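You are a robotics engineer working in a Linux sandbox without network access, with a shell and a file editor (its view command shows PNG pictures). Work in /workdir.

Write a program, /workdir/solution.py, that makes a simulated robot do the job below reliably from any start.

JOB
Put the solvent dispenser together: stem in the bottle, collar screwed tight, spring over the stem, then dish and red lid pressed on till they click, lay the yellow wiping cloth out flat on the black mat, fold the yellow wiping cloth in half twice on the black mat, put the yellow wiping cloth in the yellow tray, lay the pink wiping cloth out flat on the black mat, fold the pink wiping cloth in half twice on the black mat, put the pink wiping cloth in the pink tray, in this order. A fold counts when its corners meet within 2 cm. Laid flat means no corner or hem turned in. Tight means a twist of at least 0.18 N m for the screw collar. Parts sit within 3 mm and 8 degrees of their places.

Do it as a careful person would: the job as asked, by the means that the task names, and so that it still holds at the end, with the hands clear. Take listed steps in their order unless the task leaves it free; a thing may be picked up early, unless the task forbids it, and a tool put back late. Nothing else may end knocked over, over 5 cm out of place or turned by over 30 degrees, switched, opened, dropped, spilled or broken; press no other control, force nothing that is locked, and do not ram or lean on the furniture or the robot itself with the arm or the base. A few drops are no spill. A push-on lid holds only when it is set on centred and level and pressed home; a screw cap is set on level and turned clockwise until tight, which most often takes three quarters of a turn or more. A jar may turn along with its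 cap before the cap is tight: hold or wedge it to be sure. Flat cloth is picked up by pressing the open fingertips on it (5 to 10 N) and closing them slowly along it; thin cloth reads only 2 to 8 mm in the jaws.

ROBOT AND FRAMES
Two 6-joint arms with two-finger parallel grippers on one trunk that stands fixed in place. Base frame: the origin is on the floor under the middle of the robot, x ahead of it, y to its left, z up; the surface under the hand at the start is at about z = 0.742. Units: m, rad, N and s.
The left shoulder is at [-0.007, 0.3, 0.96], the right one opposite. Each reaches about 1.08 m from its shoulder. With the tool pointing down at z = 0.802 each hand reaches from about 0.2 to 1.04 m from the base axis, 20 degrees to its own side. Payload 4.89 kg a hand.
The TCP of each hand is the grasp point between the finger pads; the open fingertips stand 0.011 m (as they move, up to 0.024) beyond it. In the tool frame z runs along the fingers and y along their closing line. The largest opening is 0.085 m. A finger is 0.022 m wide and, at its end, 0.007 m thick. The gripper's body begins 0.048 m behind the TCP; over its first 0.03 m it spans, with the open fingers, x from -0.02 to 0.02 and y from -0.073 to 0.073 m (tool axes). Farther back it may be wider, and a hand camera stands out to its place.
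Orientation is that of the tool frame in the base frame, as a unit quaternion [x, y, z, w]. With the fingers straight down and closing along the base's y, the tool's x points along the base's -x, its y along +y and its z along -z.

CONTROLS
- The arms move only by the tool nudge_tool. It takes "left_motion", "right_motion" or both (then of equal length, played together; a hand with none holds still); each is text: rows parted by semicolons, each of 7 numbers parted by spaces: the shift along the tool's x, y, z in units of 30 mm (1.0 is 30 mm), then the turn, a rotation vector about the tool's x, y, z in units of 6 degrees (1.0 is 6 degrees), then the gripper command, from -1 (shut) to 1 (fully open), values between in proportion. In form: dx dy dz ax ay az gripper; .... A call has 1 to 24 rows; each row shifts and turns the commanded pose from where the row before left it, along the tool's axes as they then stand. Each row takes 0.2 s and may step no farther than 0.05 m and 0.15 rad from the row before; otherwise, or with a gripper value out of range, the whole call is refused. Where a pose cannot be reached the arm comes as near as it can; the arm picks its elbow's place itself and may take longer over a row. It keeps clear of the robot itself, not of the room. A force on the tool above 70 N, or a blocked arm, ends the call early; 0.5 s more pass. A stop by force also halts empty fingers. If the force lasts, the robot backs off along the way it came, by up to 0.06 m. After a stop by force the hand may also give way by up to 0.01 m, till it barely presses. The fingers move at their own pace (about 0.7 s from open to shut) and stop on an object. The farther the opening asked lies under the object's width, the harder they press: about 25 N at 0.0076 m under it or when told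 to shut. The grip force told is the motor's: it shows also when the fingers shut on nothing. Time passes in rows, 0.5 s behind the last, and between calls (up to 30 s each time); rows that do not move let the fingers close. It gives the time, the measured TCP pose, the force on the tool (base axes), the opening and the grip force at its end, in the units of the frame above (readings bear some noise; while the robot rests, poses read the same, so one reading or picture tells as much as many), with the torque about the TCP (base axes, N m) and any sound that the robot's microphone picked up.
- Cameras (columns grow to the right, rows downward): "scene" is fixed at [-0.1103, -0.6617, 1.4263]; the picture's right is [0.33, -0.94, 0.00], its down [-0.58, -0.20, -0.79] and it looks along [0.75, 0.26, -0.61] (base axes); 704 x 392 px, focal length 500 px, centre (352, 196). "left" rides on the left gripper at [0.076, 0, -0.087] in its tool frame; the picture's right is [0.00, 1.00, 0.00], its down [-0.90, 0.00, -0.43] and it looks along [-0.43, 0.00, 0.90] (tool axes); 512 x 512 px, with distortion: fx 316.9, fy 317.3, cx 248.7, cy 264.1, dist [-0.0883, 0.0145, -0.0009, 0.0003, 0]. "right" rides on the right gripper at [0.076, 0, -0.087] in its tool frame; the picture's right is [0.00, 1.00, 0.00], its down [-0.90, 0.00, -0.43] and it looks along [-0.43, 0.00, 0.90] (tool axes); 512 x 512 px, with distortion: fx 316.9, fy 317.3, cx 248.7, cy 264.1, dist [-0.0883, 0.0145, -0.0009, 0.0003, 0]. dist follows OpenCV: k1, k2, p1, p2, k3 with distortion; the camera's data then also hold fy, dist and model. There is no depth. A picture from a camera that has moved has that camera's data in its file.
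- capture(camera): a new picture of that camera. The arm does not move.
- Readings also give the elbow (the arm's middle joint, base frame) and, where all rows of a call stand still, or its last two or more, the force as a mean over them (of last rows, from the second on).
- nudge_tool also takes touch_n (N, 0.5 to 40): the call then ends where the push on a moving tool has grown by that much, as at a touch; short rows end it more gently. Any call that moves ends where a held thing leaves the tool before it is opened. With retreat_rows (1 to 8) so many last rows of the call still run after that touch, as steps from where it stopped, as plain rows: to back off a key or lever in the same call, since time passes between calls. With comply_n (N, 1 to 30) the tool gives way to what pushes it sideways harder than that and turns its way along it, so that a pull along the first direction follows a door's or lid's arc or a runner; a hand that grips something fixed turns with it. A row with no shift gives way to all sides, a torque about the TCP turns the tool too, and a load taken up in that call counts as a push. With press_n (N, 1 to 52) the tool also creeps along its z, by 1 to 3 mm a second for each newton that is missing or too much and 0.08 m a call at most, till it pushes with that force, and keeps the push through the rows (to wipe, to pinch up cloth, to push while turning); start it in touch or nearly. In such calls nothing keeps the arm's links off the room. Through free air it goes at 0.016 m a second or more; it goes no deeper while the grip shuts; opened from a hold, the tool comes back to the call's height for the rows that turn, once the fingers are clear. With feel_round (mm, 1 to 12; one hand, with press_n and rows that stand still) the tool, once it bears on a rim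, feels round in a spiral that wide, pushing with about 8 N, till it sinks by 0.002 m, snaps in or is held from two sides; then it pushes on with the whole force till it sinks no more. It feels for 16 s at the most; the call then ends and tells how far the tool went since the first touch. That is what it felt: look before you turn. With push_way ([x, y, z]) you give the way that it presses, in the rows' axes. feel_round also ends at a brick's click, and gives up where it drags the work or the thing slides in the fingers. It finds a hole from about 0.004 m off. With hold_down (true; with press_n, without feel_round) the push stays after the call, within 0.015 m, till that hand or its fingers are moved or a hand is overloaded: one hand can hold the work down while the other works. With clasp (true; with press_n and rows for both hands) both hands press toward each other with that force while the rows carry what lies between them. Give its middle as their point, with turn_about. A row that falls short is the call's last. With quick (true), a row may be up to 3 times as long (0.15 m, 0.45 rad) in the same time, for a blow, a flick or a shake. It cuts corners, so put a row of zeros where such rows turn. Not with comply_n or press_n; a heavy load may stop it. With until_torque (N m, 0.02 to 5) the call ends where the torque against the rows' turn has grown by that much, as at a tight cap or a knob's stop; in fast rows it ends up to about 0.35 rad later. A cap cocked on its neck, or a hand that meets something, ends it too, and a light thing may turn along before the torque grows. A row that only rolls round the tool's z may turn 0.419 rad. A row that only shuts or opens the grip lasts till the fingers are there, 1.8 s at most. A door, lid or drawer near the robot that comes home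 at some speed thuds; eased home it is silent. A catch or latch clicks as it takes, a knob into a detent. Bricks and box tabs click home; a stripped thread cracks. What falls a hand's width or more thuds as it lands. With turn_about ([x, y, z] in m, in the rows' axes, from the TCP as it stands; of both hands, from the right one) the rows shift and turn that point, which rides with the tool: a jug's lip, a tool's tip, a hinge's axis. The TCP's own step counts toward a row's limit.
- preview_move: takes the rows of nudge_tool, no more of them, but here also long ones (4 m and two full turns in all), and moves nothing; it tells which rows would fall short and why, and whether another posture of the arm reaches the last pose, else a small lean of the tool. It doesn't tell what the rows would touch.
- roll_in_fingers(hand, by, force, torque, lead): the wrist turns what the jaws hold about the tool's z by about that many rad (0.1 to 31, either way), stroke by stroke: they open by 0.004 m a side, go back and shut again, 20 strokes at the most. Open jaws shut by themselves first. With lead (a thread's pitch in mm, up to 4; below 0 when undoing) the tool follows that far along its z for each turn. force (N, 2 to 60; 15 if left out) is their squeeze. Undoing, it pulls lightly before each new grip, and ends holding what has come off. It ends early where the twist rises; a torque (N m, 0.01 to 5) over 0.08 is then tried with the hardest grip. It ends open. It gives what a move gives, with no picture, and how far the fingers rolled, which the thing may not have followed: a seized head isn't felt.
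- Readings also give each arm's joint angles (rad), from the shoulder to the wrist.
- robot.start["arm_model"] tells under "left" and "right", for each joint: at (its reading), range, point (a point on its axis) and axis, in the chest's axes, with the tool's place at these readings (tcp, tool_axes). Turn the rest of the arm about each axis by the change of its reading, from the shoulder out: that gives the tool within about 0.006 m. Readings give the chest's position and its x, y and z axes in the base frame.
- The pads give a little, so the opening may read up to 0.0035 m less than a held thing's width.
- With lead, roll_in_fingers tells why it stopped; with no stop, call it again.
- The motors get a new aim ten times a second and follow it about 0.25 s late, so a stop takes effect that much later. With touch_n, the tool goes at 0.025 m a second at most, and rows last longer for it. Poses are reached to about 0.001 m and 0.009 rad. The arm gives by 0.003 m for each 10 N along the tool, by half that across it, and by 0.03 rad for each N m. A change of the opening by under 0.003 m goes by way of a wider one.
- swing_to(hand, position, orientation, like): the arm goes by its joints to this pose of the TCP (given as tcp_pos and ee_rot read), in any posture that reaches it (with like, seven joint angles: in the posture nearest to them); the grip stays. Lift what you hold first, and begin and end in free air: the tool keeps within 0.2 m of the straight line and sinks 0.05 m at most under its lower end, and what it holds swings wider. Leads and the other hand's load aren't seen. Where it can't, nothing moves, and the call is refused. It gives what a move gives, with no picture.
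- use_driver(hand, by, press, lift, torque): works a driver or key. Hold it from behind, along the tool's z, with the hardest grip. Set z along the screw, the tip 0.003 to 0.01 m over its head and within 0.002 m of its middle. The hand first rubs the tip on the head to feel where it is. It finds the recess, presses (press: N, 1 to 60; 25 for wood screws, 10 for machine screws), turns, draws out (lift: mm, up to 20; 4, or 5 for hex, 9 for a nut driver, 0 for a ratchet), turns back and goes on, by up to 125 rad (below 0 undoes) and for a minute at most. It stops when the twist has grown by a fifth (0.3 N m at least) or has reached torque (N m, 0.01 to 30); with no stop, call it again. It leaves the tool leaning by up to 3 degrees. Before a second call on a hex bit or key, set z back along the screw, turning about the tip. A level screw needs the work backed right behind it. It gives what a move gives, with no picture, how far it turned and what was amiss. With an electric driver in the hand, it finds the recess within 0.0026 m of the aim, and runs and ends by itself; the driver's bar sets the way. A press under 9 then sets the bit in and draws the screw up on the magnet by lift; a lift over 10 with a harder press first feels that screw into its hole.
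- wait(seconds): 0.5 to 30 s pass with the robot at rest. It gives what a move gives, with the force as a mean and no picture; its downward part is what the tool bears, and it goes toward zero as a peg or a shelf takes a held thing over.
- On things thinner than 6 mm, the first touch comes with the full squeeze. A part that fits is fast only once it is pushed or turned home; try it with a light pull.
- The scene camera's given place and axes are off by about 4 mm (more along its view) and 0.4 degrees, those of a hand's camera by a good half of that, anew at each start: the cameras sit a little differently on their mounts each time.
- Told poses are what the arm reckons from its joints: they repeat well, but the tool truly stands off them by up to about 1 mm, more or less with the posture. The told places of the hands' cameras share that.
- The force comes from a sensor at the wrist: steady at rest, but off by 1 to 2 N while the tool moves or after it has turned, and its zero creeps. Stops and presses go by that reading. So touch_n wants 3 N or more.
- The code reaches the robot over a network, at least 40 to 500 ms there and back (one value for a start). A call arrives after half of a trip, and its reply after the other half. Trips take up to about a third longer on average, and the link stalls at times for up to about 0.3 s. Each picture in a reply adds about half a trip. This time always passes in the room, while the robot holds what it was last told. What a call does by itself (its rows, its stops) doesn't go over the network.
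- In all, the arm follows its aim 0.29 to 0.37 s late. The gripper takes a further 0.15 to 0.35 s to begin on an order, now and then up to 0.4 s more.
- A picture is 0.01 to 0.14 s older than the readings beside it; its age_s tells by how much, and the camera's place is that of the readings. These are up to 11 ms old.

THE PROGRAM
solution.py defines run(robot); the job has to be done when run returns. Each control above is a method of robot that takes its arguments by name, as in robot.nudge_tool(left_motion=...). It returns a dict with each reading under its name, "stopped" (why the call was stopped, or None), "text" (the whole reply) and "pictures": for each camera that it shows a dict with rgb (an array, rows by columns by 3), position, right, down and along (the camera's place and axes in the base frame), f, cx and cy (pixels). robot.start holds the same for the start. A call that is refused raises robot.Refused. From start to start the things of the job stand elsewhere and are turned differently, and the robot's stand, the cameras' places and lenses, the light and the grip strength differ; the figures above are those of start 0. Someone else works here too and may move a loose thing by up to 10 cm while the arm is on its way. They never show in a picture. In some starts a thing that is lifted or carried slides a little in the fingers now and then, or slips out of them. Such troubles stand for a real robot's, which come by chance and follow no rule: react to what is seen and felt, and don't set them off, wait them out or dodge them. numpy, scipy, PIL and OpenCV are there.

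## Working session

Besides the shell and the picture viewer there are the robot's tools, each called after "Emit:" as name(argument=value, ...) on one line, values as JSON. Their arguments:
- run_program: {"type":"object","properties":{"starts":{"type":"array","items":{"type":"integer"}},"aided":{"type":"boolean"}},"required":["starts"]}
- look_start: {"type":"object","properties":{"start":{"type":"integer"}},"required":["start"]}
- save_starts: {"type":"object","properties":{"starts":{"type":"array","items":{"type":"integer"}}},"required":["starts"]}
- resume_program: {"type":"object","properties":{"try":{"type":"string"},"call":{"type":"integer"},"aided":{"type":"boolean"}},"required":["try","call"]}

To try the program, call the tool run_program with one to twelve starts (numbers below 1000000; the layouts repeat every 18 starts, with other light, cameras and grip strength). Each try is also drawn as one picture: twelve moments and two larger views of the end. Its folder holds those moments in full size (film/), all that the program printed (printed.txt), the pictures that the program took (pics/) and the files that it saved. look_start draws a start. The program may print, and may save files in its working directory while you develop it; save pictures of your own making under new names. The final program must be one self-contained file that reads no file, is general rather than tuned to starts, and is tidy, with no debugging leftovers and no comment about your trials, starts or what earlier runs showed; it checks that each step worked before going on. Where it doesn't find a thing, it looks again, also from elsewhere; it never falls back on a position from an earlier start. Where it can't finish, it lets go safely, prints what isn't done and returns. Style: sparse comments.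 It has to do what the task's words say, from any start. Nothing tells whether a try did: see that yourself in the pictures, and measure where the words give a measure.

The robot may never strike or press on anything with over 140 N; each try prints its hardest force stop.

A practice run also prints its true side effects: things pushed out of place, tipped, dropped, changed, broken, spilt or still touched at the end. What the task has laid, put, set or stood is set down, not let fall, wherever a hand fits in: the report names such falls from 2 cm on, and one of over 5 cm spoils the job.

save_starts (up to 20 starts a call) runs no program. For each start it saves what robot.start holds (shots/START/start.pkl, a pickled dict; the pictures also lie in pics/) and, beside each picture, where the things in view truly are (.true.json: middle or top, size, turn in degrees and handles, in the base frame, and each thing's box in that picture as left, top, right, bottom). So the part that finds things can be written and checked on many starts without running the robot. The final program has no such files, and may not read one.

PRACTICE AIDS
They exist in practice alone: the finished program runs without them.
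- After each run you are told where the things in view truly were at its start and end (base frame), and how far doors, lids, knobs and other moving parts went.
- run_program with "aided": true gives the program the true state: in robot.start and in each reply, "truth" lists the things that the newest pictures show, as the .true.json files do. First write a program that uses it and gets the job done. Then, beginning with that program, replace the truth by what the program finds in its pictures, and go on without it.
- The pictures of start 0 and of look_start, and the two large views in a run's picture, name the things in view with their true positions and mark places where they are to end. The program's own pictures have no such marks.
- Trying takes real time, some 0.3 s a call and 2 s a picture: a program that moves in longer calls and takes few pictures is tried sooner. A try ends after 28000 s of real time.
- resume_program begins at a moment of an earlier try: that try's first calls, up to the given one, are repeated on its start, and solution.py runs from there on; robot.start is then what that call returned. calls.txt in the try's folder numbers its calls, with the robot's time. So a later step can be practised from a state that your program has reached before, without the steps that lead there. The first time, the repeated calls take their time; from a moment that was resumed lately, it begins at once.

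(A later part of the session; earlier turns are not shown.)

```bash
cd /workdir && cat src/disp.py
```

```text
HOVER_Z = 0.915
SHAFT_Z = 0.863
STEM_GRIP = -0.046
TIGHT = 0.24
STEM_PITCH = math.radians(60)


def clearance(points, cylinders):
    """The least distance from the points to upright cylinders (centre, radius, top)."""
    c = np.array([(p[0], p[1], r, top) for p, r, top in cylinders])
    side = np.linalg.norm(points[:, None, :2] - c[:, :2], axis=-1) - c[:, 2]
    above = points[:, None, 2] - c[:, 3]
    return float(np.where((side > 0) & (above > 0), np.hypot(side, above), np.maximum(side, above)).min())


class Dispenser:
    """Puts the dispenser together with the right hand."""

    def __init__(self, rig, mat):
        self.rig, self.mat = rig, mat
        self.neck = self.post = None
        self.top = NECK_Z
        self.loose = ["stem", "collar", "spring", "dish", "lid"]
        self.fitted = []
        self.places = {}
        self.tip_way = self.width = 0.0
        self.soft = []

    def go(self, *marks, **options):
        return self.rig.move("right", *marks, **options)

    def travel(self, p, R, opening=None):
        """Rises clear of the bottle and goes to a pose above the table; true if it did not get there."""
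        rig = self.rig
        now, held = rig.pose("right")
        clear = max(HOVER_Z, self.top + 0.05)
        marks = []
        if now[2] < clear - 0.01:
            now = at(now, clear)
            marks.append(rig.leaning("right", now, held, rig.gap("right")))
        first, last = angles(held)[0], angles(R)[0]
        for t in np.linspace(0, 1, 2 + int(abs(last - first) / 0.9))[1:-1]:
            marks.append(rig.leaning("right", at(now + (p - now) * t, max(now[2], p[2])), down(first + (last - first) * t)))
        return self.go(*marks, rig.leaning("right", p, R) + (() if opening is None else (opening,))) or rig.short

    def floor(self, p):
        return MAT_Z if np.abs(p - self.mat)[:2].max() < MAT_SIDE / 2 + 0.01 else TABLE_Z

    def towers(self, margin=0.0):
        out = []
        if self.neck is not None:
            out += [(self.neck, 0.028 + margin, 0.815), (self.neck, (0.015 if self.top == NECK_Z else 0.022) + margin, self.top)]
        if self.post is not None:
            out.append((self.post, 0.015 + margin, POST_Z))
        return out

    def obstacles(self, but):
        out = self.towers() + [(p, 0.004, 0.775) for p in self.soft]
        for name, p in self.places.items():
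            if name == "stem" and but != name:
                out += [(p + heading(self.tip_way) * s, 0.008, 0.765) for s in np.linspace(-0.055, 0.055, 8)]
            elif name != but:
                out.append((p, PARTS[name][0], TABLE_Z + PARTS[name][1]))
        return out

    def spot(self, view, name, near, half):
        """Notes where the picture shows the part, if it does."""
        if name == "stem":
            p, way, score = find_stem(view, near, half, self.towers(0.003))
            if score > 0.42:
                self.places[name], self.tip_way = p, way
            return score > 0.42
        p, score = find_part(view, name, near, half, self.towers(0.003))
        if score > 0.52:
            self.places[name] = p
        return score > 0.52

    def survey(self, wanted):
        """Looks over the table from one place after another till the wanted things are found."""
        middle = self.mat + vec(0.2, 0.05, 0)
        for dx, dy, z, yaw in ((0.19, 0.0, 1.06, 0), (0.25, 0.16, 1.02, 0), (0.29, -0.08, 1.0, 0), (0.0, 0.05, 1.06, 0),
                               (0.3, 0.05, 1.0, 1.5), (0.3, 0.1, 1.0, -1.5), (0.05, -0.12, 1.0, 0), (0.05, 0.25, 1.0, 0)):
            self.travel(at(self.mat + vec(dx, dy, 0), z), down(yaw), GAP_MAX)
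            view = self.rig.look("right")
            if self.rig.wall == math.inf:
                self.rig.wall = find_wall(view, self.mat) or math.inf
                log("wall", self.rig.wall - self.mat[0])  #D
            if self.neck is None:
                p, score = find_bottle(view, middle, 0.25)
                self.neck = at(p, NECK_Z) if score > 0.55 else None
            if self.post is None:
                p, score = find_post(view, middle, 0.25)
                self.post = p if score > 0.8 else None
            for name in self.loose:
                if name not in self.places:
                    self.spot(view, name, middle, 0.33)
            if self.neck is not None and self.post is not None and self.rig.wall < math.inf and all(name in self.places for name in wanted):
                return
        if self.neck is None or any(name not in self.places for name in wanted):
            raise Trouble("not all parts of the dispenser were found")

    def calibrate(self):
        """Sees the neck from three sides, which also tells how the camera sits on its mount."""
        for _ in range(3):
            seen, effects = [], []
            for yaw, beyond in ((-1.5, 0.0), (0.0, 0.0), (1.5, 0.0), (1.5, 0.075)):
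                self.travel(at(self.neck + heading(yaw) * beyond, 0.925), down(yaw), GAP_MAX)
                view = self.rig.look("right")
                p, score = find_bottle(view, self.neck, 0.12)
                p, fit = edge_fit(view, at(p, NECK_Z), [(-view.shades.light, 0.011, NECK_Z, 0, 0.3)], 0.005)
                if score > 0.4 and fit > 0.7:
                    ray = p - view.pos
                    seen.append(p[:2])
                    effects.append(np.c_[np.eye(2), np.c_[np.eye(2), -ray[:2] / ray[2]] @ self.rig.pose("right")[1]])
                    self.neck = p
            if len(seen) == 4:
                x = np.linalg.lstsq(np.vstack(effects), np.concatenate(seen), rcond=None)[0]
                log("calib", x, np.vstack(effects) @ x - np.concatenate(seen))  #D
                if np.abs(np.vstack(effects) @ x - np.concatenate(seen)).max() < 0.001 and norm(x[2:]) < 0.012:
                    self.neck = at(x, NECK_Z)
                    self.rig.bias["right"] += x[2:]
                    return
            self.neck = None
            self.survey(())
        raise Trouble("the bottle's neck was not found")

    def grasps(self, name):
        """Ways to take a part: (cost, TCP, orientation, opening, width)."""
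        p = self.places[name]
        floor = self.floor(p)
        if name != "stem":
            width = 2 * PARTS[name][0]
            for yaw in np.radians(np.arange(-165, 166, 15)):
                for pitch in np.radians((0, 6, -6, 12, -12, 18, -18)):
                    R = down(yaw, pitch)
                    tip = at(p, floor + (0.005 if name == "dish" else 0.003) + 0.011 * abs(math.sin(pitch)))
                    tip += at(R[:, 2], 0) * 0.007
                    yield 0.1 * abs(yaw) + 3 * abs(pitch), tip - R[:, 2] * tip_length(width), R, width + 0.016, width
            return
        axis = heading(self.tip_way) * math.cos(STEM_SLOPE) - UP * math.sin(STEM_SLOPE)
        middle = at(p, floor + 0.011)
        R = down(wrap(self.tip_way + math.pi), STEM_PITCH + STEM_SLOPE - math.pi / 2)
        yield 0.0, middle + axis * STEM_GRIP - R[:, 2] * (tip_length(0.012) - 0.007), R, 0.036, 0.012
        for yaw in (wrap(self.tip_way), wrap(self.tip_way + math.pi)):
            for pitch in np.radians((0, 10, -10, 20, -20)):
                for roll in np.radians((0, 8, -8, 16, -16)):
                    R = down(yaw, pitch, roll)
                    for along, width in ((-0.044, 0.012), (-0.012, 0.021)):
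                        cost = 0.6 + 0.1 * abs(yaw) + abs(pitch) + 2 * abs(roll) + 0.2 * (width > 0.02)
                        yield cost, middle + axis * along - R[:, 2] * (tip_length(width) - 0.006), R, width + 0.02, width

    def choose(self, name):
        obstacles = self.obstacles(name)
        ranked = []
        for cost, p, R, opening, width in self.grasps(name):
            room = clearance(p + hand_points(opening) @ R.T, obstacles)
            if abs(angles(R)[0]) < 2.95:
                ranked.append((cost + 150 * max(0.0, 0.01 - room) + 400 * max(0.0, 0.002 - room), p, R, opening, width))
        for grasp in sorted(ranked, key=lambda g: g[0]):
            if all(self.rig.reaches("right", grasp[1] + UP * dz, grasp[2], grasp[3]) for dz in (0, 0.03)):
                return grasp[1:]
        raise Trouble("the %s lies out of reach" % name)

    def examine(self, name):
        """Looks at the part from above its noted place; true if it still lies there."""
        before = self.places.pop(name)
        view = self.rig.look("right")
        if not self.spot(view, name, before, 0.03) and not self.spot(view, name, before, 0.13):
            return False
        if name != "stem":
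            self.places[name], fit = refine_part(view, name, self.places[name], self.floor(self.places[name]))
            if fit < 0.35:
                del self.places[name]
                return False
        plan = Plan(view, self.places[name], 0.1, 0.76, 0.008)
        cloth = (plan.of(view.shades.pink) > 0.7) & plan.seen & ~plan.behind(self.towers(0.004))
        self.soft = list(plan.P[cloth])
        return norm((self.places[name] - before)[:2]) < 0.025

    def pick(self, name):
        """Takes the part; returns the pose in which it was gripped."""
        rig = self.rig
        for _ in range(10):
            if name not in self.places:
                self.survey([name])
            p, R, opening, width = self.choose(name)
            if self.travel(at(self.places[name], HOVER_Z - 0.02), down(angles(R)[0]), GAP_MAX) or not self.examine(name):
                continue
            p, R, opening, width = self.choose(name)
            if abs(angles(R)[0] - angles(rig.pose("right")[1])[0]) > 0.6 and self.travel(at(p, HOVER_Z - 0.02), R):
                continue
            if self.go(rig.leaning("right", at(p, HOVER_Z - 0.02), R, opening) + (opening,), (p + UP * 0.03, R)) or rig.short:
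                continue
            if not self.go((p, R), step=0.01, touch_n=8) and abs(rig.grip("right", 0) - width + 0.001) < 0.003:
                tell(rig, "picked " + name)  #D
                self.width = rig.gap("right")
                return rig.pose("right")
            tell(rig, "missed " + name)  #D
            rig.grip("right", opening)
            self.go((p + UP * 0.03, R))
        raise Trouble("the %s could not be picked up" % name)

    def lift(self, p, R):
        return self.go((p + UP * 0.03, R), self.rig.leaning("right", at(p, max(HOVER_Z, self.top + 0.05)), R, 0.05))

    def holds(self):
        return abs(self.rig.gap("right") - self.width) < 0.003

    def relay_stem(self, p, R):
        """Lays the stem on a free part of the mat, its tip toward the robot's side."""
        centre = self.places.pop("stem")
        others = self.obstacles("stem")
        spots = [self.mat + vec(dx, dy, 0) for dx in (-0.08, -0.02) for dy in (0, -0.07, 0.07)]
        spot = max(spots, key=lambda s: min(0.1, clearance(s[None], others)))
        yaw = angles(R)[0]
        spins = [wrap(way - self.tip_way) for way in np.radians(np.arange(100, 261, 10))]
        spin = min(spins, key=lambda a: abs(yaw + a) + 0.3 * abs(a))
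        Z = turn(UP * spin)
        goal = at(spot + Z @ (p - centre), p[2] + MAT_Z - self.floor(centre))
        if self.lift(p, R) or self.go((at(goal, HOVER_Z), Z @ R), (goal + UP * 0.012, Z @ R)):
            return self.lost("stem")
        self.go((goal - UP * 0.001, Z @ R), step=0.005, touch_n=4)
        self.rig.grip("right", 0.04)
        self.places["stem"], self.tip_way = spot, wrap(self.tip_way + spin)

    def aim(self, R):
        """Measures where the bottle stands now, by what is on top of it."""
        for attempt in range(5):
            z = max(0.935, self.top + 0.07) + 0.04 * (attempt % 2)
            if self.travel(at(self.neck + vec(0.035, 0, 0), z), R):
                continue
            view = self.rig.look("right")
            keep(self.rig, "aim")  #D
            p, fit = edge_fit(view, self.neck, top_edges(view, self.fitted), 0.008)
            log("aim", self.fitted[-1:], p, fit)  #D
            if fit > 0.45 and norm(p - self.neck) < 0.007:
                self.neck = p
                return view
            self.neck = p if fit > 0.45 else at(find_white(view, self.neck, 0.13)[0], NECK_Z)
        raise Trouble("the bottle was not found again")

    def done(self, name, top):
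        self.fitted.append(name)
        self.loose.remove(name)
        self.places.pop(name, None)
        self.top = top

    def lost(self, name):
        log("LOST", name)  #D
        self.places.pop(name, None)
        self.rig.grip("right", GAP_MAX)

    def put_stem(self):
        rig = self.rig
        for _ in range(7):
            p, R = self.pick("stem")
            if abs(angles(R)[1] + math.pi / 2 - STEM_PITCH - STEM_SLOPE) > 0.015:
                self.relay_stem(p, R)
                continue
            rig.look("right")  #D
            keep(rig, "gripstem")  #D
            inhand(rig, "stem")  #D
            if not self.lift(p, R) and self.insert_stem():
                return self.done("stem", SHAFT_Z)
            self.lost("stem")
        raise Trouble("the stem could not be put in the bottle")

    def insert_stem(self):
        rig = self.rig
        for slant in (0, 0.12, 0, -0.12, 0.22):
            upright = down(0.0, STEM_PITCH + slant)
            self.aim(down(0.0))
            seat = self.neck + UP * (-0.026 - STEM_GRIP) - upright[:, 2] * (tip_length(0.012) - 0.007)
            self.go((seat + UP * 0.115, down(0.0, 0.4)), (seat + UP * 0.105, upright))
            if not self.holds():
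                return False
            rig.look("right")  #D
            keep(rig, "overstem")  #D
            inhand(rig, "stem")  #D
            touched = self.go((seat - UP * 0.003, upright), step=0.008, touch_n=5)
            tell(rig, "stem in")  #D
            log("seat", seat)  #D
            if touched and rig.pose("right")[0][2] < seat[2] + 0.025:
                rig.grip("right", 0.045)
                self.go((seat + UP * 0.02 - upright[:, 2] * 0.03, upright), (seat + UP * 0.08 - upright[:, 2] * 0.04, upright))
                return True
            self.go((seat + UP * 0.11, upright))
        raise Trouble("the stem does not go into the bottle")

    def bring(self, name, meets, rests):
        """Takes a round part and lowers it over the bottle, from where its foot meets it to where it rests."""
        rig = self.rig
        for _ in range(4):
            p, R = self.pick(name)
            centre = self.places.pop(name)
            rig.look("right")  #D
            keep(rig, "grip" + name)  #D
            inhand(rig, name)  #D
            offset = turn(UP * -angles(R)[0]) @ (p - at(centre, self.floor(centre))) * vec(1, 0, 1)
            if self.lift(p, R):
                self.lost(name)
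                continue
            R = down(0.0, angles(R)[1])
            for _ in range(3):
                if self.holds():
                    self.aim(R)
                    inhand(rig, name)  #D
                if not self.holds():
                    break
                if self.lower(R, offset, meets, rests):
                    return
            else:
                raise Trouble("the %s does not go on" % name)
            self.lost(name)
        raise Trouble("the %s slips out of the fingers" % name)

    def lower(self, R, offset, meets, rests):
        rig = self.rig
        snaps = rig.snaps

        def height():
            return rig.pose("right")[0][2] - offset[2] - rests

        self.go((at(self.neck, 0.895) + offset, R), (at(self.neck, meets + 0.005) + offset, R), step=0.025)
        for force, options in ((8, {}), (8, {}), (10, {"feel_round": 3})):
            if not self.holds():
                return False
            touched = self.go((at(self.neck, rests - 0.011) + offset, R), step=0.004, touch_n=5)
            tell(rig, "sink %.4f" % height())  #D
            if not touched and rig.snaps == snaps:
                break
            if height() > 0.002:
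                rig.press("right", force, **options)
                tell(rig, "feel %.4f" % height())  #D
            home = height() < 0.003 or rig.snaps > snaps
            rig.ease("right")
            if home:
                return self.holds()
        self.go((at(rig.pose("right")[0], 0.9 + offset[2]), R))
        return False

    def wind(self, opening, force):
        """Turns the collar through one sweep of the wrist, gripped or under the fingertips; returns its twist, or None if the grip slid."""
        rig = self.rig
        rig.grip("right", 0.054)
        axis = at(self.neck, 0.872 if opening else 0.85)
        yaw, idle = angles(rig.pose("right")[1])[0], rig.twist("right")
        start = 2.7 if yaw < 1 else -1.0
        self.go((axis + UP * 0.006, down(yaw)), (axis + UP * 0.006, down(start)))
        self.go((axis, down(start)))
        drag = (rig.twist("right") - idle) / (start - yaw)
        if abs(rig.grip("right", opening) - (opening or 2 * PARTS["collar"][0])) > 0.004:
            raise Trouble("the collar is not on the bottle")
        if opening and not self.go((at(axis, 0.857), down(start)), step=0.003, touch_n=5):
            raise Trouble("the collar is not on the bottle")
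        idle = rig.twist("right")
        # The push holds the bottle on the table, so that it does not turn along.
        rig.press("right", force)
        tell(rig, "press")  #D
        yaw, twist, stroke = start, 0.0, 1.35 if force < 16 else 0.5
        while twist is not None and twist < TIGHT and yaw - stroke > -2.75:
            rig.roll("right", stroke, force)
            p, R = rig.pose("right")
            yaw = angles(R)[0]
            twist = rig.twist("right") - idle - drag * (yaw - start)
            tell(rig, "turn %.2f" % twist)  #D
            if p[2] < 0.841:
                twist = None
            elif twist > 0.1:
                force, stroke = min(max(force + 4, 16), 40), 0.5
        self.neck = at(rig.pose("right")[0], NECK_Z)
        rig.ease("right")
        return twist

    def tighten(self):
        opening, force = 0, 8
        for _ in range(8):
            twist = self.wind(opening, force)
            if twist is None:
                opening, force = 0.024, 22
            elif twist >= TIGHT:
                return
            elif twist > 0.13:
                force = max(force, 16)
        raise Trouble("the collar could not be screwed tight")

    def push_home(self, name, rests, snaps):
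        """Presses on the top with the shut fingertips till it has clicked or stands at its height."""
        rig = self.rig
        z = rests + tip_length(0)
        for _ in range(2):
            self.aim(down())
            if rig.snaps > snaps:
                return
            self.go((at(self.neck, z + 0.03), down(), 0), (at(self.neck, z + 0.015), down()), step=0.01)
            if self.go((at(self.neck, z - 0.003), down()), step=0.005, touch_n=4):
                tell(rig, "touch")  #D
                for force in (15, 28, 40):
                    if rig.snaps == snaps:
                        rig.press("right", force, rows=5)
                        tell(rig, "push %.4f" % (rig.pose("right")[0][2] - z))  #D
            rig.ease("right")
            self.go((at(self.neck, z + 0.04), down()))
            rig.grip("right", GAP_MAX)
        if rig.snaps == snaps:
            raise Trouble("the %s did not click" % name)

    def assemble(self):
        rig = self.rig
        self.survey(self.loose)
        self.calibrate()
        self.put_stem()
        self.bring("collar", 0.847, 0.8255)
        self.tighten()
        rig.grip("right", 0.06)
        self.done("collar", SHAFT_Z)
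        things(rig, "bottle", "collar")  #D
        self.bring("spring", 0.863, 0.838)
        rig.grip("right", 0.04)
        self.done("spring", SHAFT_Z)
        for name, meets, rests, top in (("dish", 0.863, 0.8575, 0.8763), ("lid", 0.876, 0.866, 0.88)):
            snaps = rig.snaps
            self.bring(name, meets, rests)
            rig.grip("right", 2 * PARTS[name][0] + 0.018)
            self.done(name, top)
            self.push_home(name, top, snaps)
            things(rig, "bottle", name)  #D


def find_the_mat(rig):
    for x, y, z in ((0.52, -0.41, 1.17), (0.6, -0.3, 1.2), (0.6, -0.5, 1.2)):
        rig.play({"left": [(vec(0.36, 0.25, 1.05), down())], "right": [(vec(x, y, z), down(0, -0.2), GAP_MAX)]})
        mat = find_mat(rig.look("right"))
        if mat is not None:
            return mat
    raise Trouble("the black mat was not found")
```

```bash
cd /workdir && cat src/csee.py src/cdbg.py src/dbg.py
```

```text
CLOTH_SIDE = 0.278
TRAY_SIDE = 0.19
TRAY_Z = 0.744
RIM_Z = 0.77
PACKET_Z = 0.75


class Outline:
    """The outline of a cloth that lies on the table, counter-clockwise in steps of a millimetre."""

    def __init__(self, plan, contour):
        self.plan = plan
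        self.mask = cv2.drawContours(np.zeros(plan.seen.shape, np.uint8), [contour], 0, 1, -1)
        self.area = cv2.contourArea(contour) * plan.cell ** 2
        self.whole = not (cv2.dilate(self.mask, np.ones((5, 5))) & ~plan.seen).any()
        pts = plan.world(ndimage.gaussian_filter1d(contour[:, 0].astype(float), 1.5, axis=0, mode="wrap"))
        s = np.r_[0, np.cumsum(np.linalg.norm(np.diff(pts, axis=0), axis=1))]
        pts = np.stack([np.interp(np.arange(0, s[-1], 0.001), s, pts[:, k]) for k in range(3)], -1)
        self.points = pts if np.cross(pts, np.roll(pts, -1, 0))[:, 2].sum() > 0 else pts[::-1]
        self.middle = plan.P[self.mask > 0].mean(0)
        self.depth = cv2.distanceTransform(self.mask, cv2.DIST_L2, 5) * plan.cell

    def bend(self, arm):
        a, b = self.points - np.roll(self.points, arm, 0), np.roll(self.points, -arm, 0) - self.points
        return np.arctan2(np.cross(a, b)[:, 2], (a * b).sum(1))

    def inset(self, p):
        """How far inside the outline a point lies."""
        j, i = np.clip(np.round(self.plan.pixel(p)).astype(int), 0, len(self.depth) - 1)
        return float(self.depth[i, j])

    def outset(self, p):
        """How far outside the outline a point lies."""
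        return float(np.linalg.norm((self.points - p)[:, :2], axis=1).min())

    def box(self):
        """The four corners of the smallest rectangle round the outline: near left, near right, far right, far left."""
        pts = np.array([at(p, MAT_Z) for p in cv2.boxPoints(cv2.minAreaRect(self.points[:, :2].astype(np.float32)))])
        return pts[np.argsort([(bearing(p - pts.mean(0)) - math.pi / 2) % (2 * math.pi) for p in pts])]

    def quad(self):
        """The outline's four outermost points, in the same order."""
        nl, nr, _, fl = self.box()
        left, ahead = unit(nl - nr), unit(fl - nl)
        return self.points[[np.argmax(self.points @ (i * left + j * ahead)) for i, j in ((1, -1), (-1, -1), (-1, 1), (1, 1))]]

    def tips(self):
        """Where the hems, drawn on straight, meet at the four corners."""
        out = []
        for corner in self.quad():
            i = np.argmin(np.linalg.norm(self.points - corner, axis=1))
            runs = [np.take(self.points, i + k * np.arange(35, 100), 0, mode="wrap") for k in (-1, 1)]
            (p, a), (q, b) = [(run.mean(0), np.linalg.svd(run - run.mean(0), full_matrices=False)[2][0]) for run in runs]
            out.append(p + a * np.cross(q - p, b)[2] / (np.cross(a, b)[2] + 1e-9))
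        return out

    def bluntness(self):
        """How far the bluntest corner falls short of its tip."""
        return max(map(self.outset, self.tips()))

    def misfit(self, width, depth):
        """How far the outline is from a rectangle of that size."""
        quad, box = self.quad(), self.box()
        size = vec(width, depth, width, depth)
        short = size - np.linalg.norm(quad - np.roll(quad, -1, 0), axis=1)
        long = np.linalg.norm(box - np.roll(box, -1, 0), axis=1) - size
        dent = max(cv2.pointPolygonTest(quad[:, :2].astype(np.float32), (p[0], p[1]), True) for p in self.points[::3])
        log("misfit short", np.round(short * 1000), "long", np.round(long[:2] * 1000), "dent", round(dent * 1000), "area", self.area / width / depth, self.whole)  #D
        return max(short.max(), long.max() - 0.002, dent, (width * depth - self.area) / width)

    def fold_misfit(self, width, depth):
        """The same for a folded cloth, of which only the far corners have to be whole."""
        nl, nr, fr, fl = self.box()
        long = max(norm(nl - nr) - width, 1.2 * (norm(nl - fl) - depth))
        log("fold misfit", np.round(1000 * vec(norm(nl - nr) - width, norm(nl - fl) - depth, self.outset(fl), self.outset(fr))), "area", self.area / width / depth)  #D
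        return max(long, self.outset(fl) - 0.002, (self.outset(fr) - 0.002) * (width > depth), (width * depth - self.area) / width * 0.7)

    def corners(self):
        """(index, point, way into the cloth, angle) for each corner of the outline."""
        wide = self.bend(35)
        both = wide + self.bend(10)
        out = []
        for i in np.flatnonzero((both == ndimage.maximum_filter1d(both, 31, mode="wrap")) & (wide > 0.7)):
            p = self.points[i]
            a, b = (unit(self.points[(i + k) % len(self.points)] - p) for k in (-45, 45))
            out.append((i, p, unit(a + b), math.acos(np.clip(a @ b, -1, 1))))
        return out

    def hems(self):
        """(misfit, left corner, right corner) for the stretches on the near side that may be a whole hem."""
        out = []
        for i, p, _, a in self.corners():
            for j, q, _, b in self.corners():
                if 0.2 < norm(p - q) < 0.31 and 1.05 < bearing(p - q) < 2.65:
                    between = np.roll(self.points, -i, 0)[:(j - i) % len(self.points)]
                    bow = np.abs(np.cross(between - p, unit(q - p))[:, 2]).max()
                    skew = abs(a - math.pi / 2) + abs(b - math.pi / 2)
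                    out.append((abs(norm(p - q) - CLOTH_SIDE) / 0.02 + bow / 0.02 + skew / 0.4, p, q))
        return sorted(out, key=lambda hem: hem[0])


class Tray:
    """Where a tray stands."""

    def __init__(self, box):
        self.middle = at(box.mean(0), TRAY_Z)
        self.skew = wrap(4 * bearing(box[1] - box[0])) / 4

    def beyond(self, P):
        """How far points lie outside the rim."""
        return np.abs((P - self.middle) @ turn(UP * self.skew))[..., :2].max(-1) - TRAY_SIDE / 2

    def rim(self):
        """The rim as a row of upright cylinders."""
        return [(self.middle + (heading(a) + heading(a + math.pi / 2) * k) * TRAY_SIDE / 2, 0.005, RIM_Z)
                for a in self.skew + np.arange(4) * math.pi / 2 for k in np.linspace(-1, 1, 12)]


def patches(view, colour, plan, allowed=True):
    mask = ((plan.of(getattr(view.shades, colour)) > 0.5) & plan.seen & allowed).astype(np.uint8)
    mask = cv2.morphologyEx(mask, cv2.MORPH_OPEN, np.ones((3, 3)))
    contours = cv2.findContours(mask, cv2.RETR_EXTERNAL, cv2.CHAIN_APPROX_NONE)[0]
    return sorted((c for c in contours if cv2.contourArea(c) * plan.cell ** 2 > 0.003), key=cv2.contourArea, reverse=True)


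def find_cloth(view, colour, near, tray):
    plan = Plan(view, near, 0.3, MAT_Z + 0.003, 0.001)
    found = patches(view, colour, plan, np.minimum(tray.beyond(plan.P), tray.beyond(view.between(plan.P, RIM_Z))) > 0.008)
    return Outline(plan, found[0]) if found else None


def find_tray(view, colour, near):
    plan = Plan(view, near, 0.34, RIM_Z, 0.0015)
    for c in patches(view, colour, plan):
        rect = cv2.minAreaRect(c)
        if all(-0.01 < side * plan.cell - TRAY_SIDE < 0.025 for side in rect[1]) and cv2.contourArea(c) > 0.93 * np.prod(rect[1]):
            return Tray(plan.world(cv2.boxPoints(rect)))
    return None


def layer_corners(view, colour, near, skew, tray):
    """The far left corners of a folded cloth that show from above, the top layer's first; its edges cast thin shadows."""
    cell = 0.0005
    ahead, left = np.meshgrid(*[np.arange(0.04, -0.14, -cell)] * 2, indexing="ij")
    P = at(near, PACKET_Z) + ahead[..., None] * heading(skew) + left[..., None] * heading(skew + math.pi / 2)
    light = view.sample(np.log(view.rgb.sum(-1, np.float32) + 10), P)
    allowed = ndimage.maximum_filter(view.sample(getattr(view.shades, colour), P), 7) > 0.5
    allowed &= ndimage.minimum_filter(view.sample(view.free, P), 15) > 0.99
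    allowed &= (tray.beyond(P) > 0.012) | (np.maximum(tray.beyond(P), tray.beyond(view.between(P, RIM_Z))) < -0.0105)
    edges = np.zeros(light.shape, bool)
    for k in (1, -1):
        fine, coarse = (ndimage.gaussian_filter(light, (across, 4)[::k], order=(1, 0)[::k]) for across in (1.1, 3.5))
        step = (fine - coarse) * allowed
        noise = np.median(np.abs(step[140:220, 140:220]))
        log("noise", noise)  #D
        count, labels, stats, _ = cv2.connectedComponentsWithStats((step > 0.003 + 3 * noise).astype(np.uint8))
        real = (stats[:, 2:4].max(1) * cell > 0.012) & (ndimage.maximum(step, labels, np.arange(count)) > 0.008 + 5 * noise)
        edges |= real[labels] & (labels > 0)
    shape = np.array([(0, 0), (0.022, 0.009), (0.05, 0.028), (0.08, 0.06), (0.066, 0.074), (0.032, 0.042), (0.011, 0.018)])
    wedge = cv2.fillPoly(np.zeros((161, 161), np.float32), [np.int32(shape / cell)], 1)
    clear = cv2.filter2D(edges.astype(np.float32), -1, wedge, anchor=(0, 0), borderType=cv2.BORDER_CONSTANT) < 0.5
    top = np.argmax(np.where(clear, ahead + left, -1))
    outer = [np.argmax(np.where(edges, ahead * math.sin(a) + left * math.cos(a), -1)) for a in (0.5, 0.8, 1.1)]
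    layer_corners.edges = edges  #D
    corners = P.reshape(-1, 3)[[top] + outer] + heading(skew + math.pi / 4) * vec(0.0015, -0.0015, -0.0015, -0.0015)[:, None]
    return view.between(corners, PACKET_Z + vec(0.007, -0.002, -0.002, -0.002)[:, None])


def hanging_mask(view, colour, anchor):
    """The pixels of a cloth that hangs at anchor, and about where its lowest point is."""
    mask = cv2.morphologyEx((getattr(view.shades, colour) > 0.35).astype(np.uint8), cv2.MORPH_OPEN, np.ones((2, 2)))
    count, labels, stats, _ = cv2.connectedComponentsWithStats(mask)
    facing = unit(at(anchor - view.pos, 0))
    for label in 1 + np.argsort(-stats[1:, 4])[:4]:
        if stats[label, 4] > 300:
            rays = view.rays(np.argwhere(labels == label)[:, ::-1])
            P = view.pos + rays * (((anchor - view.pos) @ facing) / np.maximum(rays @ facing, 1e-3))[:, None]
            if P[:, 2].max() > view.pos[2] + 0.01 and norm((np.median(P, 0) - anchor)[:2]) < 0.12:
                return labels == label, P[P[:, 2] < P[:, 2].min() + 0.003].mean(0)
    return None, None


class Hull:
    """The room that a hanging cloth can fill, from its outlines at several turns round an upright axis."""

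    def __init__(self, axis, sights, low):
        g = np.arange(-0.12, 0.12, 0.003)
        self.heights = low + np.arange(-0.03, 0.11, 0.003)
        self.grid = np.stack(np.meshgrid(g, g, [0.0]), -1).reshape(-1, 3)
        self.outside = 0
        for view, mask, yaw in sights:
            away = 1 + cv2.distanceTransform((~mask).astype(np.uint8), cv2.DIST_L2, 3)
            P = at(axis, 0) + self.grid @ turn(UP * yaw).T + self.heights[:, None, None] * UP
            pixels = view.sample(away, P)
            metres = np.where(pixels < 0.9, 1, (pixels - 1) * np.linalg.norm(P - view.pos, axis=-1) / view.K[0, 0])
            self.outside = np.maximum(self.outside, metres)
        filled = self.outside.min(1) < 0.004
        self.low = self.heights[np.argmax(filled)] + 0.002 if filled.any() else None

    def ends(self, z):
        """The two ends of the level cut at z, from the axis and at yaw 0."""
        outside = self.outside[np.argmin(np.abs(self.heights - z))]
        pts = self.grid[outside < outside.min() + 0.003]
        middle = pts.mean(0)
        way = np.linalg.svd(pts - middle, full_matrices=False)[2][0]
        along = (pts - middle) @ way
        return pts[along < along.min() + 0.004].mean(0), pts[along > along.max() - 0.004].mean(0)


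def ctruth(rig, colour):
    return truth(rig.shot, colour + " wiping cloth")


def draw(rig, colour, o, tag, marks=()):
    t = ctruth(rig, colour)
    keep(rig, tag)
    if t: log("  T", tag, t["own_corners"], t["lies_open"], t["top_z"], {k: v for k, v in t.items() if k not in ("name", "centre", "corners", "top_z", "own_corners", "lies_open", "box")} or "")
    if o is None: return
    pl = o.plan
    im = pl.of(pl.view.rgb).copy()
    px = lambda p: tuple(int(round(x)) for x in pl.pixel(p))
    for i, p, into, ang in o.corners():
        cv2.circle(im, px(p), 5, (0, 255, 255), 1); cv2.putText(im, "%d" % math.degrees(ang), px(p), 0, 0.5, (255, 255, 255), 1)
    for k, c in enumerate(t["own_corners"] if t else []):
        cv2.circle(im, px(c), 4, ((255, 0, 0), (0, 0, 255))[k % 2], -1)
    for m in marks: cv2.circle(im, px(m), 6, (0, 255, 0), 2)
    cv2.putText(im, "%.2f a%.2f" % (t["lies_open"] if t else -1, o.area / CLOTH_SIDE ** 2), (5, len(im) - 10), 0, 1, (255, 255, 255), 2)
    save(tag, im)


def scene(rig, colour, tag):
    r = rig.robot.capture(camera="scene")
    t = truth(r, colour + " wiping cloth")
    if t: log("  S", tag, t["own_corners"], t["lies_open"], t["top_z"])
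    save(tag, r["pictures"]["scene"]["rgb"])


def flip(rig, colour, v, tag, uv=None):
    t = ctruth(rig, colour)
    im = v.rgb.copy()
    for k, c in enumerate(t["own_corners"] if t else []):
        q = tuple(int(x) for x in v.project(c)); cv2.circle(im, q, 4, ((255, 0, 0), (0, 0, 255))[k % 2], -1)
    if uv is not None: cv2.circle(im, (int(uv[0]), int(uv[1])), 7, (0, 255, 255), 1)
    if t: log("  H", tag, t["own_corners"])
    save(tag, im[::-1, ::-1])


def corners_now(c, tag):
    t = truth(c.rig.now, c.colour + " wiping cloth")
    if not t: return log("  ?", tag)
    C = np.array(t["own_corners"])
    k = np.argmin(C[:, 2])
    D = C[:, None] - C
    log("  %-8s" % tag, np.round(1000 * (np.delete(C, k, 0) - C[k])).astype(int).tolist(), "spread %.0f/%.0f" % (1000 * np.linalg.norm(D[..., :2], axis=-1).max(), 1000 * np.linalg.norm(D, axis=-1).max()), "K", np.round(C[k], 3).tolist(), "top", t["top_z"], "open", t["lies_open"], "gap", c.rig.gap("right"))


def packet(c, tag, corners, apart):
    t = ctruth(c.rig, c.colour)
    if t:
        C = np.array(t["own_corners"])
        C = C[np.argsort(C[:, 2])]
        D = C[:, None] - C
        log("  PACKET", tag, np.round(1000 * (C[1:] - C[0])).astype(int).tolist(), "spread %.0f/est%.0f" % (1000 * np.linalg.norm(D[..., :2], axis=-1).max(), 1000 * apart), "seen", np.round(1000 * (corners - C[0, :2])).astype(int).tolist(), "top", t["top_z"], "open", t["lies_open"], c.rig.now["time_s"])
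    else:
        log("  PACKET", tag, "spread ?/est%.0f" % (1000 * apart), c.rig.now["time_s"])


def log(*a):
    with open("log.txt", "a") as f:
        print(*[np.round(x, 4).tolist() if isinstance(x, (np.ndarray, float)) else x for x in a], file=f)


def show(rig, tag="", hand="right"):
    n = rig.now
    extra = {k: v for k, v in n.items() if not k.startswith(("left_", "right_", "chest", "right joints", "left joints", "stopped", "stops so", "hardest")) and k not in ("text", "time_s", "pictures", "truth", "arm_model")}
    log(tag, hand[0], "t", n["time_s"], "p", n[hand + "_tcp_pos"], "F", n[hand + "_ft_force"], "gap", n[hand + "_finger_gap"], (n["stopped"] or "")[:90], extra or "")


def truth(reply, name):
    for t in reply.get("truth", []):
        if t["name"] == name:
            return t


def variant(robot, n):
    return int(round(robot.start["pictures"]["scene"]["position"][0] * 1e4)) % n


_saved = [0]
def save(tag, im):
    _saved[0] += 1
    cv2.imwrite("v%02d_%s.png" % (_saved[0], tag), im[:, :, ::-1] if im.ndim == 3 else im)


import json
def shot(g, cam, tag):
    r = g.robot.capture(camera=cam)
    d = r["pictures"][cam]
    _saved[0] += 1
    name = "s%02d_%s" % (_saved[0], tag)
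    cv2.imwrite(name + ".png", d["rgb"][:, :, ::-1])
    meta = {k: (v.tolist() if isinstance(v, np.ndarray) else v) for k, v in d.items() if k != "rgb"}
    meta["truth"] = r.get("truth", [])
    if cam in HANDS:
        meta["tcp"], meta["tool"] = [x.tolist() for x in g.pose(cam)]
        meta["gap"] = g.gap(cam)
    json.dump(meta, open(name + ".json", "w"), default=str)
    return View(d), r


def tell(rig, tag, h="right"):
    n = rig.now
    log(tag, n["time_s"], n[h + "_tcp_pos"], "yaw %.2f" % angles(rig.pose(h)[1])[0], "F", n[h + "_ft_force"], "Tz", n[h + "_torque"][2], "gap", n[h + "_finger_gap"], ("STOP" + n["stopped"].split(":")[1][:28] if n["stopped"] and ":" in n["stopped"] else n["stopped"] or ""), [l[:120] for l in n["text"].split("\n") if not l.startswith(("left", "right", "time", "chest", "stopped"))] or "")


def things(rig, *names):
    r = rig.robot.capture(camera="scene")
    log("   ", [(t["name"].split()[-1], t.get("centre"), t.get("yaw"), t.get("tilt")) for t in r.get("truth", []) if any(k in t["name"] for k in names)])


def keep(g, tag):
    cam, d = next(iter(g.shot["pictures"].items()))
    _saved[0] += 1
    name = "s%02d_%s" % (_saved[0], tag)
    cv2.imwrite(name + ".png", d["rgb"][:, :, ::-1])
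    meta = {k: (v.tolist() if isinstance(v, np.ndarray) else v) for k, v in d.items() if k != "rgb"}
    meta["truth"] = g.shot.get("truth", [])
    meta["tcp"], meta["tool"] = [x.tolist() for x in g.pose(cam)]
    meta["position"] = (np.array(d["position"]) - g.pose(cam)[1] @ g.bias[cam]).tolist()
    meta["gap"] = g.gap(cam)
    json.dump(meta, open(name + ".json", "w"), default=str)


_plain = Rig.call
def _traced(self, name, **args):
    n = _plain(self, name, **args)
    with open("trace.txt", "a") as f:
        for h in HANDS:
            if h + "_motion" in args or args.get("hand") == h:
                opts = {k: v for k, v in args.items() if "motion" not in k and k not in ("hand", "push_way")}
                print(n["time_s"], h[0], "n%d" % (args.get(h + "_motion", "").count(";") + 1), n[h + "_tcp_pos"], np.round(angles(self.pose(h)[1]), 2).tolist(), "F", n[h + "_ft_force"], "Tz", n[h + "_torque"][2], "gap", n[h + "_finger_gap"], n[h + "_grip_force"], opts or "",
                      (n["stopped"] or "").split(":")[-1][:45], [l[:200] for l in n["text"].split("\n") if not l.startswith(("left_", "right_", "right joints", "left joints", "time", "chest", "stopped"))] or "", file=f)
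    return n
Rig.call = _traced


def inhand(rig, name):
    p, R = rig.pose("right")
    for t in rig.shot.get("truth", []):
        if name in t["name"] and "centre" in t:
            log("inhand", name, (np.array(t["centre"]) - p) @ R, t.get("tilt"))
```

```bash
cd /workdir && ls runs | tail -30; grep -n "press\|turn " runs/038_start1058/log.txt | cut -c1-220 | head -60; for r in runs/038_start* runs/036_start* runs/034_start*; do echo $r $(grep -c "^press" $r/log.txt) $(grep "^press" $r/log.txt | awk '{print $(NF)}' | tr '\n' ' '); done
```

```text
036_start1040
036_start1041
036_start1042
036_start1043
036_start1044
036_start1045
036_start1046
037_start1043
038_start1047
038_start1048
038_start1049
038_start1050
038_start1051
038_start1052
038_start1053
038_start1054
038_start1055
038_start1056
038_start1057
038_start1058
039_start1046
040_start1046
041_start1046
042_start1046
043_start1046
044_start1046
045_start1046
046_start1046
047_start1046
048_start1046
19:press 102.2 [0.7903, -0.3845, 0.85] yaw 2.70 F [1.7, -0.2, 7.7] Tz 0.17 gap 0.0388  
20:turn 0.02 104.1 [0.7911, -0.3846, 0.8493] yaw 1.35 F [0.7, 0.7, 7.8] Tz 0.1 gap 0.0388  
21:turn 0.01 106.0 [0.7915, -0.3849, 0.8491] yaw 0.00 F [-0.4, 0.1, 7.1] Tz 0.01 gap 0.0388  
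22:turn 0.01 108.0 [0.791, -0.385, 0.8478] yaw -1.35 F [-2.3, 1.2, 8.5] Tz -0.07 gap 0.0388  
23:turn 0.03 109.9 [0.791, -0.3849, 0.8473] yaw -2.70 F [-4.3, 0.7, 7.7] Tz -0.13 gap 0.0388  
24:press 119.7 [0.7912, -0.3848, 0.8495] yaw 2.70 F [1.1, 1.5, 9.2] Tz 0.16 gap 0.0388  
25:turn 0.01 121.6 [0.791, -0.385, 0.849] yaw 1.35 F [3.6, 0.4, 6.1] Tz 0.1 gap 0.0388  
26:turn 0.01 123.5 [0.7911, -0.385, 0.8482] yaw -0.00 F [0.7, -1.6, 6.6] Tz 0.01 gap 0.0388  
27:turn 0.01 125.4 [0.7909, -0.3852, 0.8475] yaw -1.35 F [-0.8, -1.0, 7.6] Tz -0.07 gap 0.0388  
28:turn 0.03 127.4 [0.7913, -0.3852, 0.8468] yaw -2.71 F [-4.1, 0.9, 7.4] Tz -0.13 gap 0.0388  
29:press 138.3 [0.7913, -0.3852, 0.8503] yaw 2.70 F [1.4, 0.4, 7.6] Tz 0.17 gap 0.038  
30:turn 0.06 140.3 [0.7916, -0.385, 0.8498] yaw 1.35 F [0.7, 1.0, 5.9] Tz 0.14 gap 0.038  
31:turn 0.07 142.2 [0.7914, -0.3849, 0.8488] yaw -0.01 F [-0.3, -0.4, 7.8] Tz 0.07 gap 0.0376  
32:turn 0.09 144.2 [0.7916, -0.3844, 0.8475] yaw -1.35 F [-1.0, 0.3, 7.6] Tz 0.01 gap 0.038  
33:turn 0.15 146.1 [0.7915, -0.3854, 0.8453] yaw -2.70 F [-1.9, -0.8, 5.5] Tz -0.02 gap 0.038  
34:press 157.2 [0.7918, -0.3853, 0.8496] yaw 2.70 F [0.4, 1.6, 14.1] Tz 0.15 gap 0.0388  
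35:turn 0.17 158.4 [0.7928, -0.3854, 0.847] yaw 2.20 F [3.5, 0.4, 12.1] Tz 0.29 gap 0.0376  
36:turn 0.17 159.7 [0.7922, -0.3856, 0.8451] yaw 1.70 F [2.1, 0.0, 15.6] Tz 0.26 gap 0.038  
37:turn 0.20 160.8 [0.792, -0.3863, 0.8403] yaw 1.20 F [1.0, 0.1, 14.8] Tz 0.26 gap 0.0376  
38:press 171.4 [0.7927, -0.3864, 0.8619] yaw -1.00 F [-0.9, 0.4, 20.5] Tz -0.03 gap 0.0248  
39:turn 0.13 172.6 [0.7928, -0.3877, 0.8619] yaw -1.49 F [-2.1, -3.9, 20.6] Tz 0.06 gap 0.0252  
40:turn 0.02 173.8 [0.7934, -0.3892, 0.862] yaw -1.82 F [-0.7, 0.4, 2.2] Tz -0.08 gap 0.024 STOP the held thing left the too 
41:turn 0.18 174.9 [0.7928, -0.3903, 0.8617] yaw -2.32 F [-7.4, -4.2, 22.4] Tz 0.05 gap 0.026  
42:press 186.4 [0.7939, -0.3893, 0.8617] yaw 2.70 F [-2.0, 0.2, 20.1] Tz 0.01 gap 0.0256  
43:turn 0.16 187.5 [0.7947, -0.392, 0.8619] yaw 2.20 F [-0.1, -3.5, 22.3] Tz 0.14 gap 0.0256  
44:turn 0.23 188.9 [0.7939, -0.3921, 0.8621] yaw 1.70 F [-2.2, -4.8, 26.6] Tz 0.18 gap 0.0256  
45:turn 0.01 190.1 [0.7941, -0.3924, 0.8623] yaw 1.31 F [0.3, 0.0, 2.3] Tz -0.06 gap 0.024 STOP the held thing left the too 
46:turn 0.14 191.2 [0.7933, -0.3915, 0.8616] yaw 0.82 F [-10.5, 1.5, 23.3] Tz 0.04 gap 0.0268  
47:turn 0.20 192.4 [0.795, -0.3897, 0.8615] yaw 0.32 F [-5.1, 5.1, 32.4] Tz 0.07 gap 0.0268  
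48:turn 0.20 194.3 [0.7961, -0.3889, 0.861] yaw -0.18 F [-5.3, 8.6, 35.9] Tz 0.04 gap 0.0276  
49:turn 0.21 195.4 [0.7982, -0.3888, 0.8599] yaw -0.68 F [0.5, 9.8, 35.7] Tz 0.03 gap 0.03  
50:turn -0.05 197.1 [0.7963, -0.3917, 0.8426] yaw -1.19 F [-0.8, 3.3, 6.1] Tz -0.26 gap 0.0536  
51:turn -0.02 198.6 [0.7954, -0.3933, 0.8365] yaw -1.68 F [-0.5, 1.1, -0.1] Tz -0.26 gap 0.0604 STOP the held thing left the too 
52:press 214.9 [0.7959, -0.3938, 0.8614] yaw 2.69 F [-5.6, 0.4, 21.2] Tz -0.07 gap 0.026  
53:turn 0.07 216.6 [0.7972, -0.3948, 0.8605] yaw 2.20 F [1.2, -2.1, 17.9] Tz 0.03 gap 0.0272  
54:turn 0.23 217.7 [0.7975, -0.3938, 0.8603] yaw 1.71 F [1.2, 0.3, 19.9] Tz 0.16 gap 0.0276  
55:turn 0.29 218.9 [0.7997, -0.3939, 0.8592] yaw 1.21 F [4.5, 3.7, 25.2] Tz 0.18 gap 0.0284  
runs/038_start1047 3 0.038 0.0389 0.0389
runs/038_start1048 3 0.0377 0.0389 0.0389
runs/038_start1049 4 0.0375 0.0389 0.0389 0.0244
runs/038_start1050 4 0.0388 0.0388 0.0376 0.0245
runs/038_start1051 3 0.0388 0.0381 0.0384
runs/038_start1052 4 0.0385 0.0381 0.0388 0.0388
runs/038_start1053 4 0.0388 0.0384 0.038 0.0388
runs/038_start1054 4 0.0384 0.0388 0.0384 0.024
runs/038_start1055 4 0.0384 0.0388 0.0388 0.0244
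runs/038_start1056 3 0.0389 0.0384 0.0384
runs/038_start1057 4 0.0379 0.0388 0.0388 0.0248
runs/038_start1058 7 0.0388 0.0388 0.038 0.0388 0.0248 0.0256 0.026
runs/036_start1035 3 0.0388 0.0384 0.0384
runs/036_start1036 3 0.038 0.0384 0.0387
runs/036_start1037 4 0.0384 0.0387 0.0384 0.0381
runs/036_start1038 3 0.0388 0.0384 0.0384
runs/036_start1039 3 0.0388 0.0388 0.0376
runs/036_start1040 3 0.0375 0.0387 0.0387
runs/036_start1041 3 0.0381 0.0388 0.0388
runs/036_start1042 3 0.0388 0.0384 0.0384
runs/036_start1043 3 0.0384 0.0389 0.0384
runs/036_start1044 3 0.0383 0.0381 0.0389
runs/036_start1045 3 0.0381 0.0387 0.0387
runs/036_start1046 3 0.0388 0.0388 0.038
runs/034_start1023 4 0.0377 0.0388 0.0388 0.0384
runs/034_start1024 3 0.0389 0.0385 0.0385
runs/034_start1025 3 0.0384 0.0389 0.0384
runs/034_start1026 0
runs/034_start1027 4 0.038 0.0389 0.0389 0.0244
runs/034_start1028 4 0.0388 0.0388 0.038 0.026
runs/034_start1029 3 0.038 0.0388 0.0388
runs/034_start1030 3 0.0376 0.0388 0.0388
runs/034_start1031 5 0.0376 0.0389 0.0389 0.0389 0.0383
runs/034_start1032 3 0.0388 0.0388 0.0376
runs/034_start1033 5 0.0389 0.038 0.0389 0.0389 0.0245
runs/034_start1034 3 0.0387 0.038 0.0387
```

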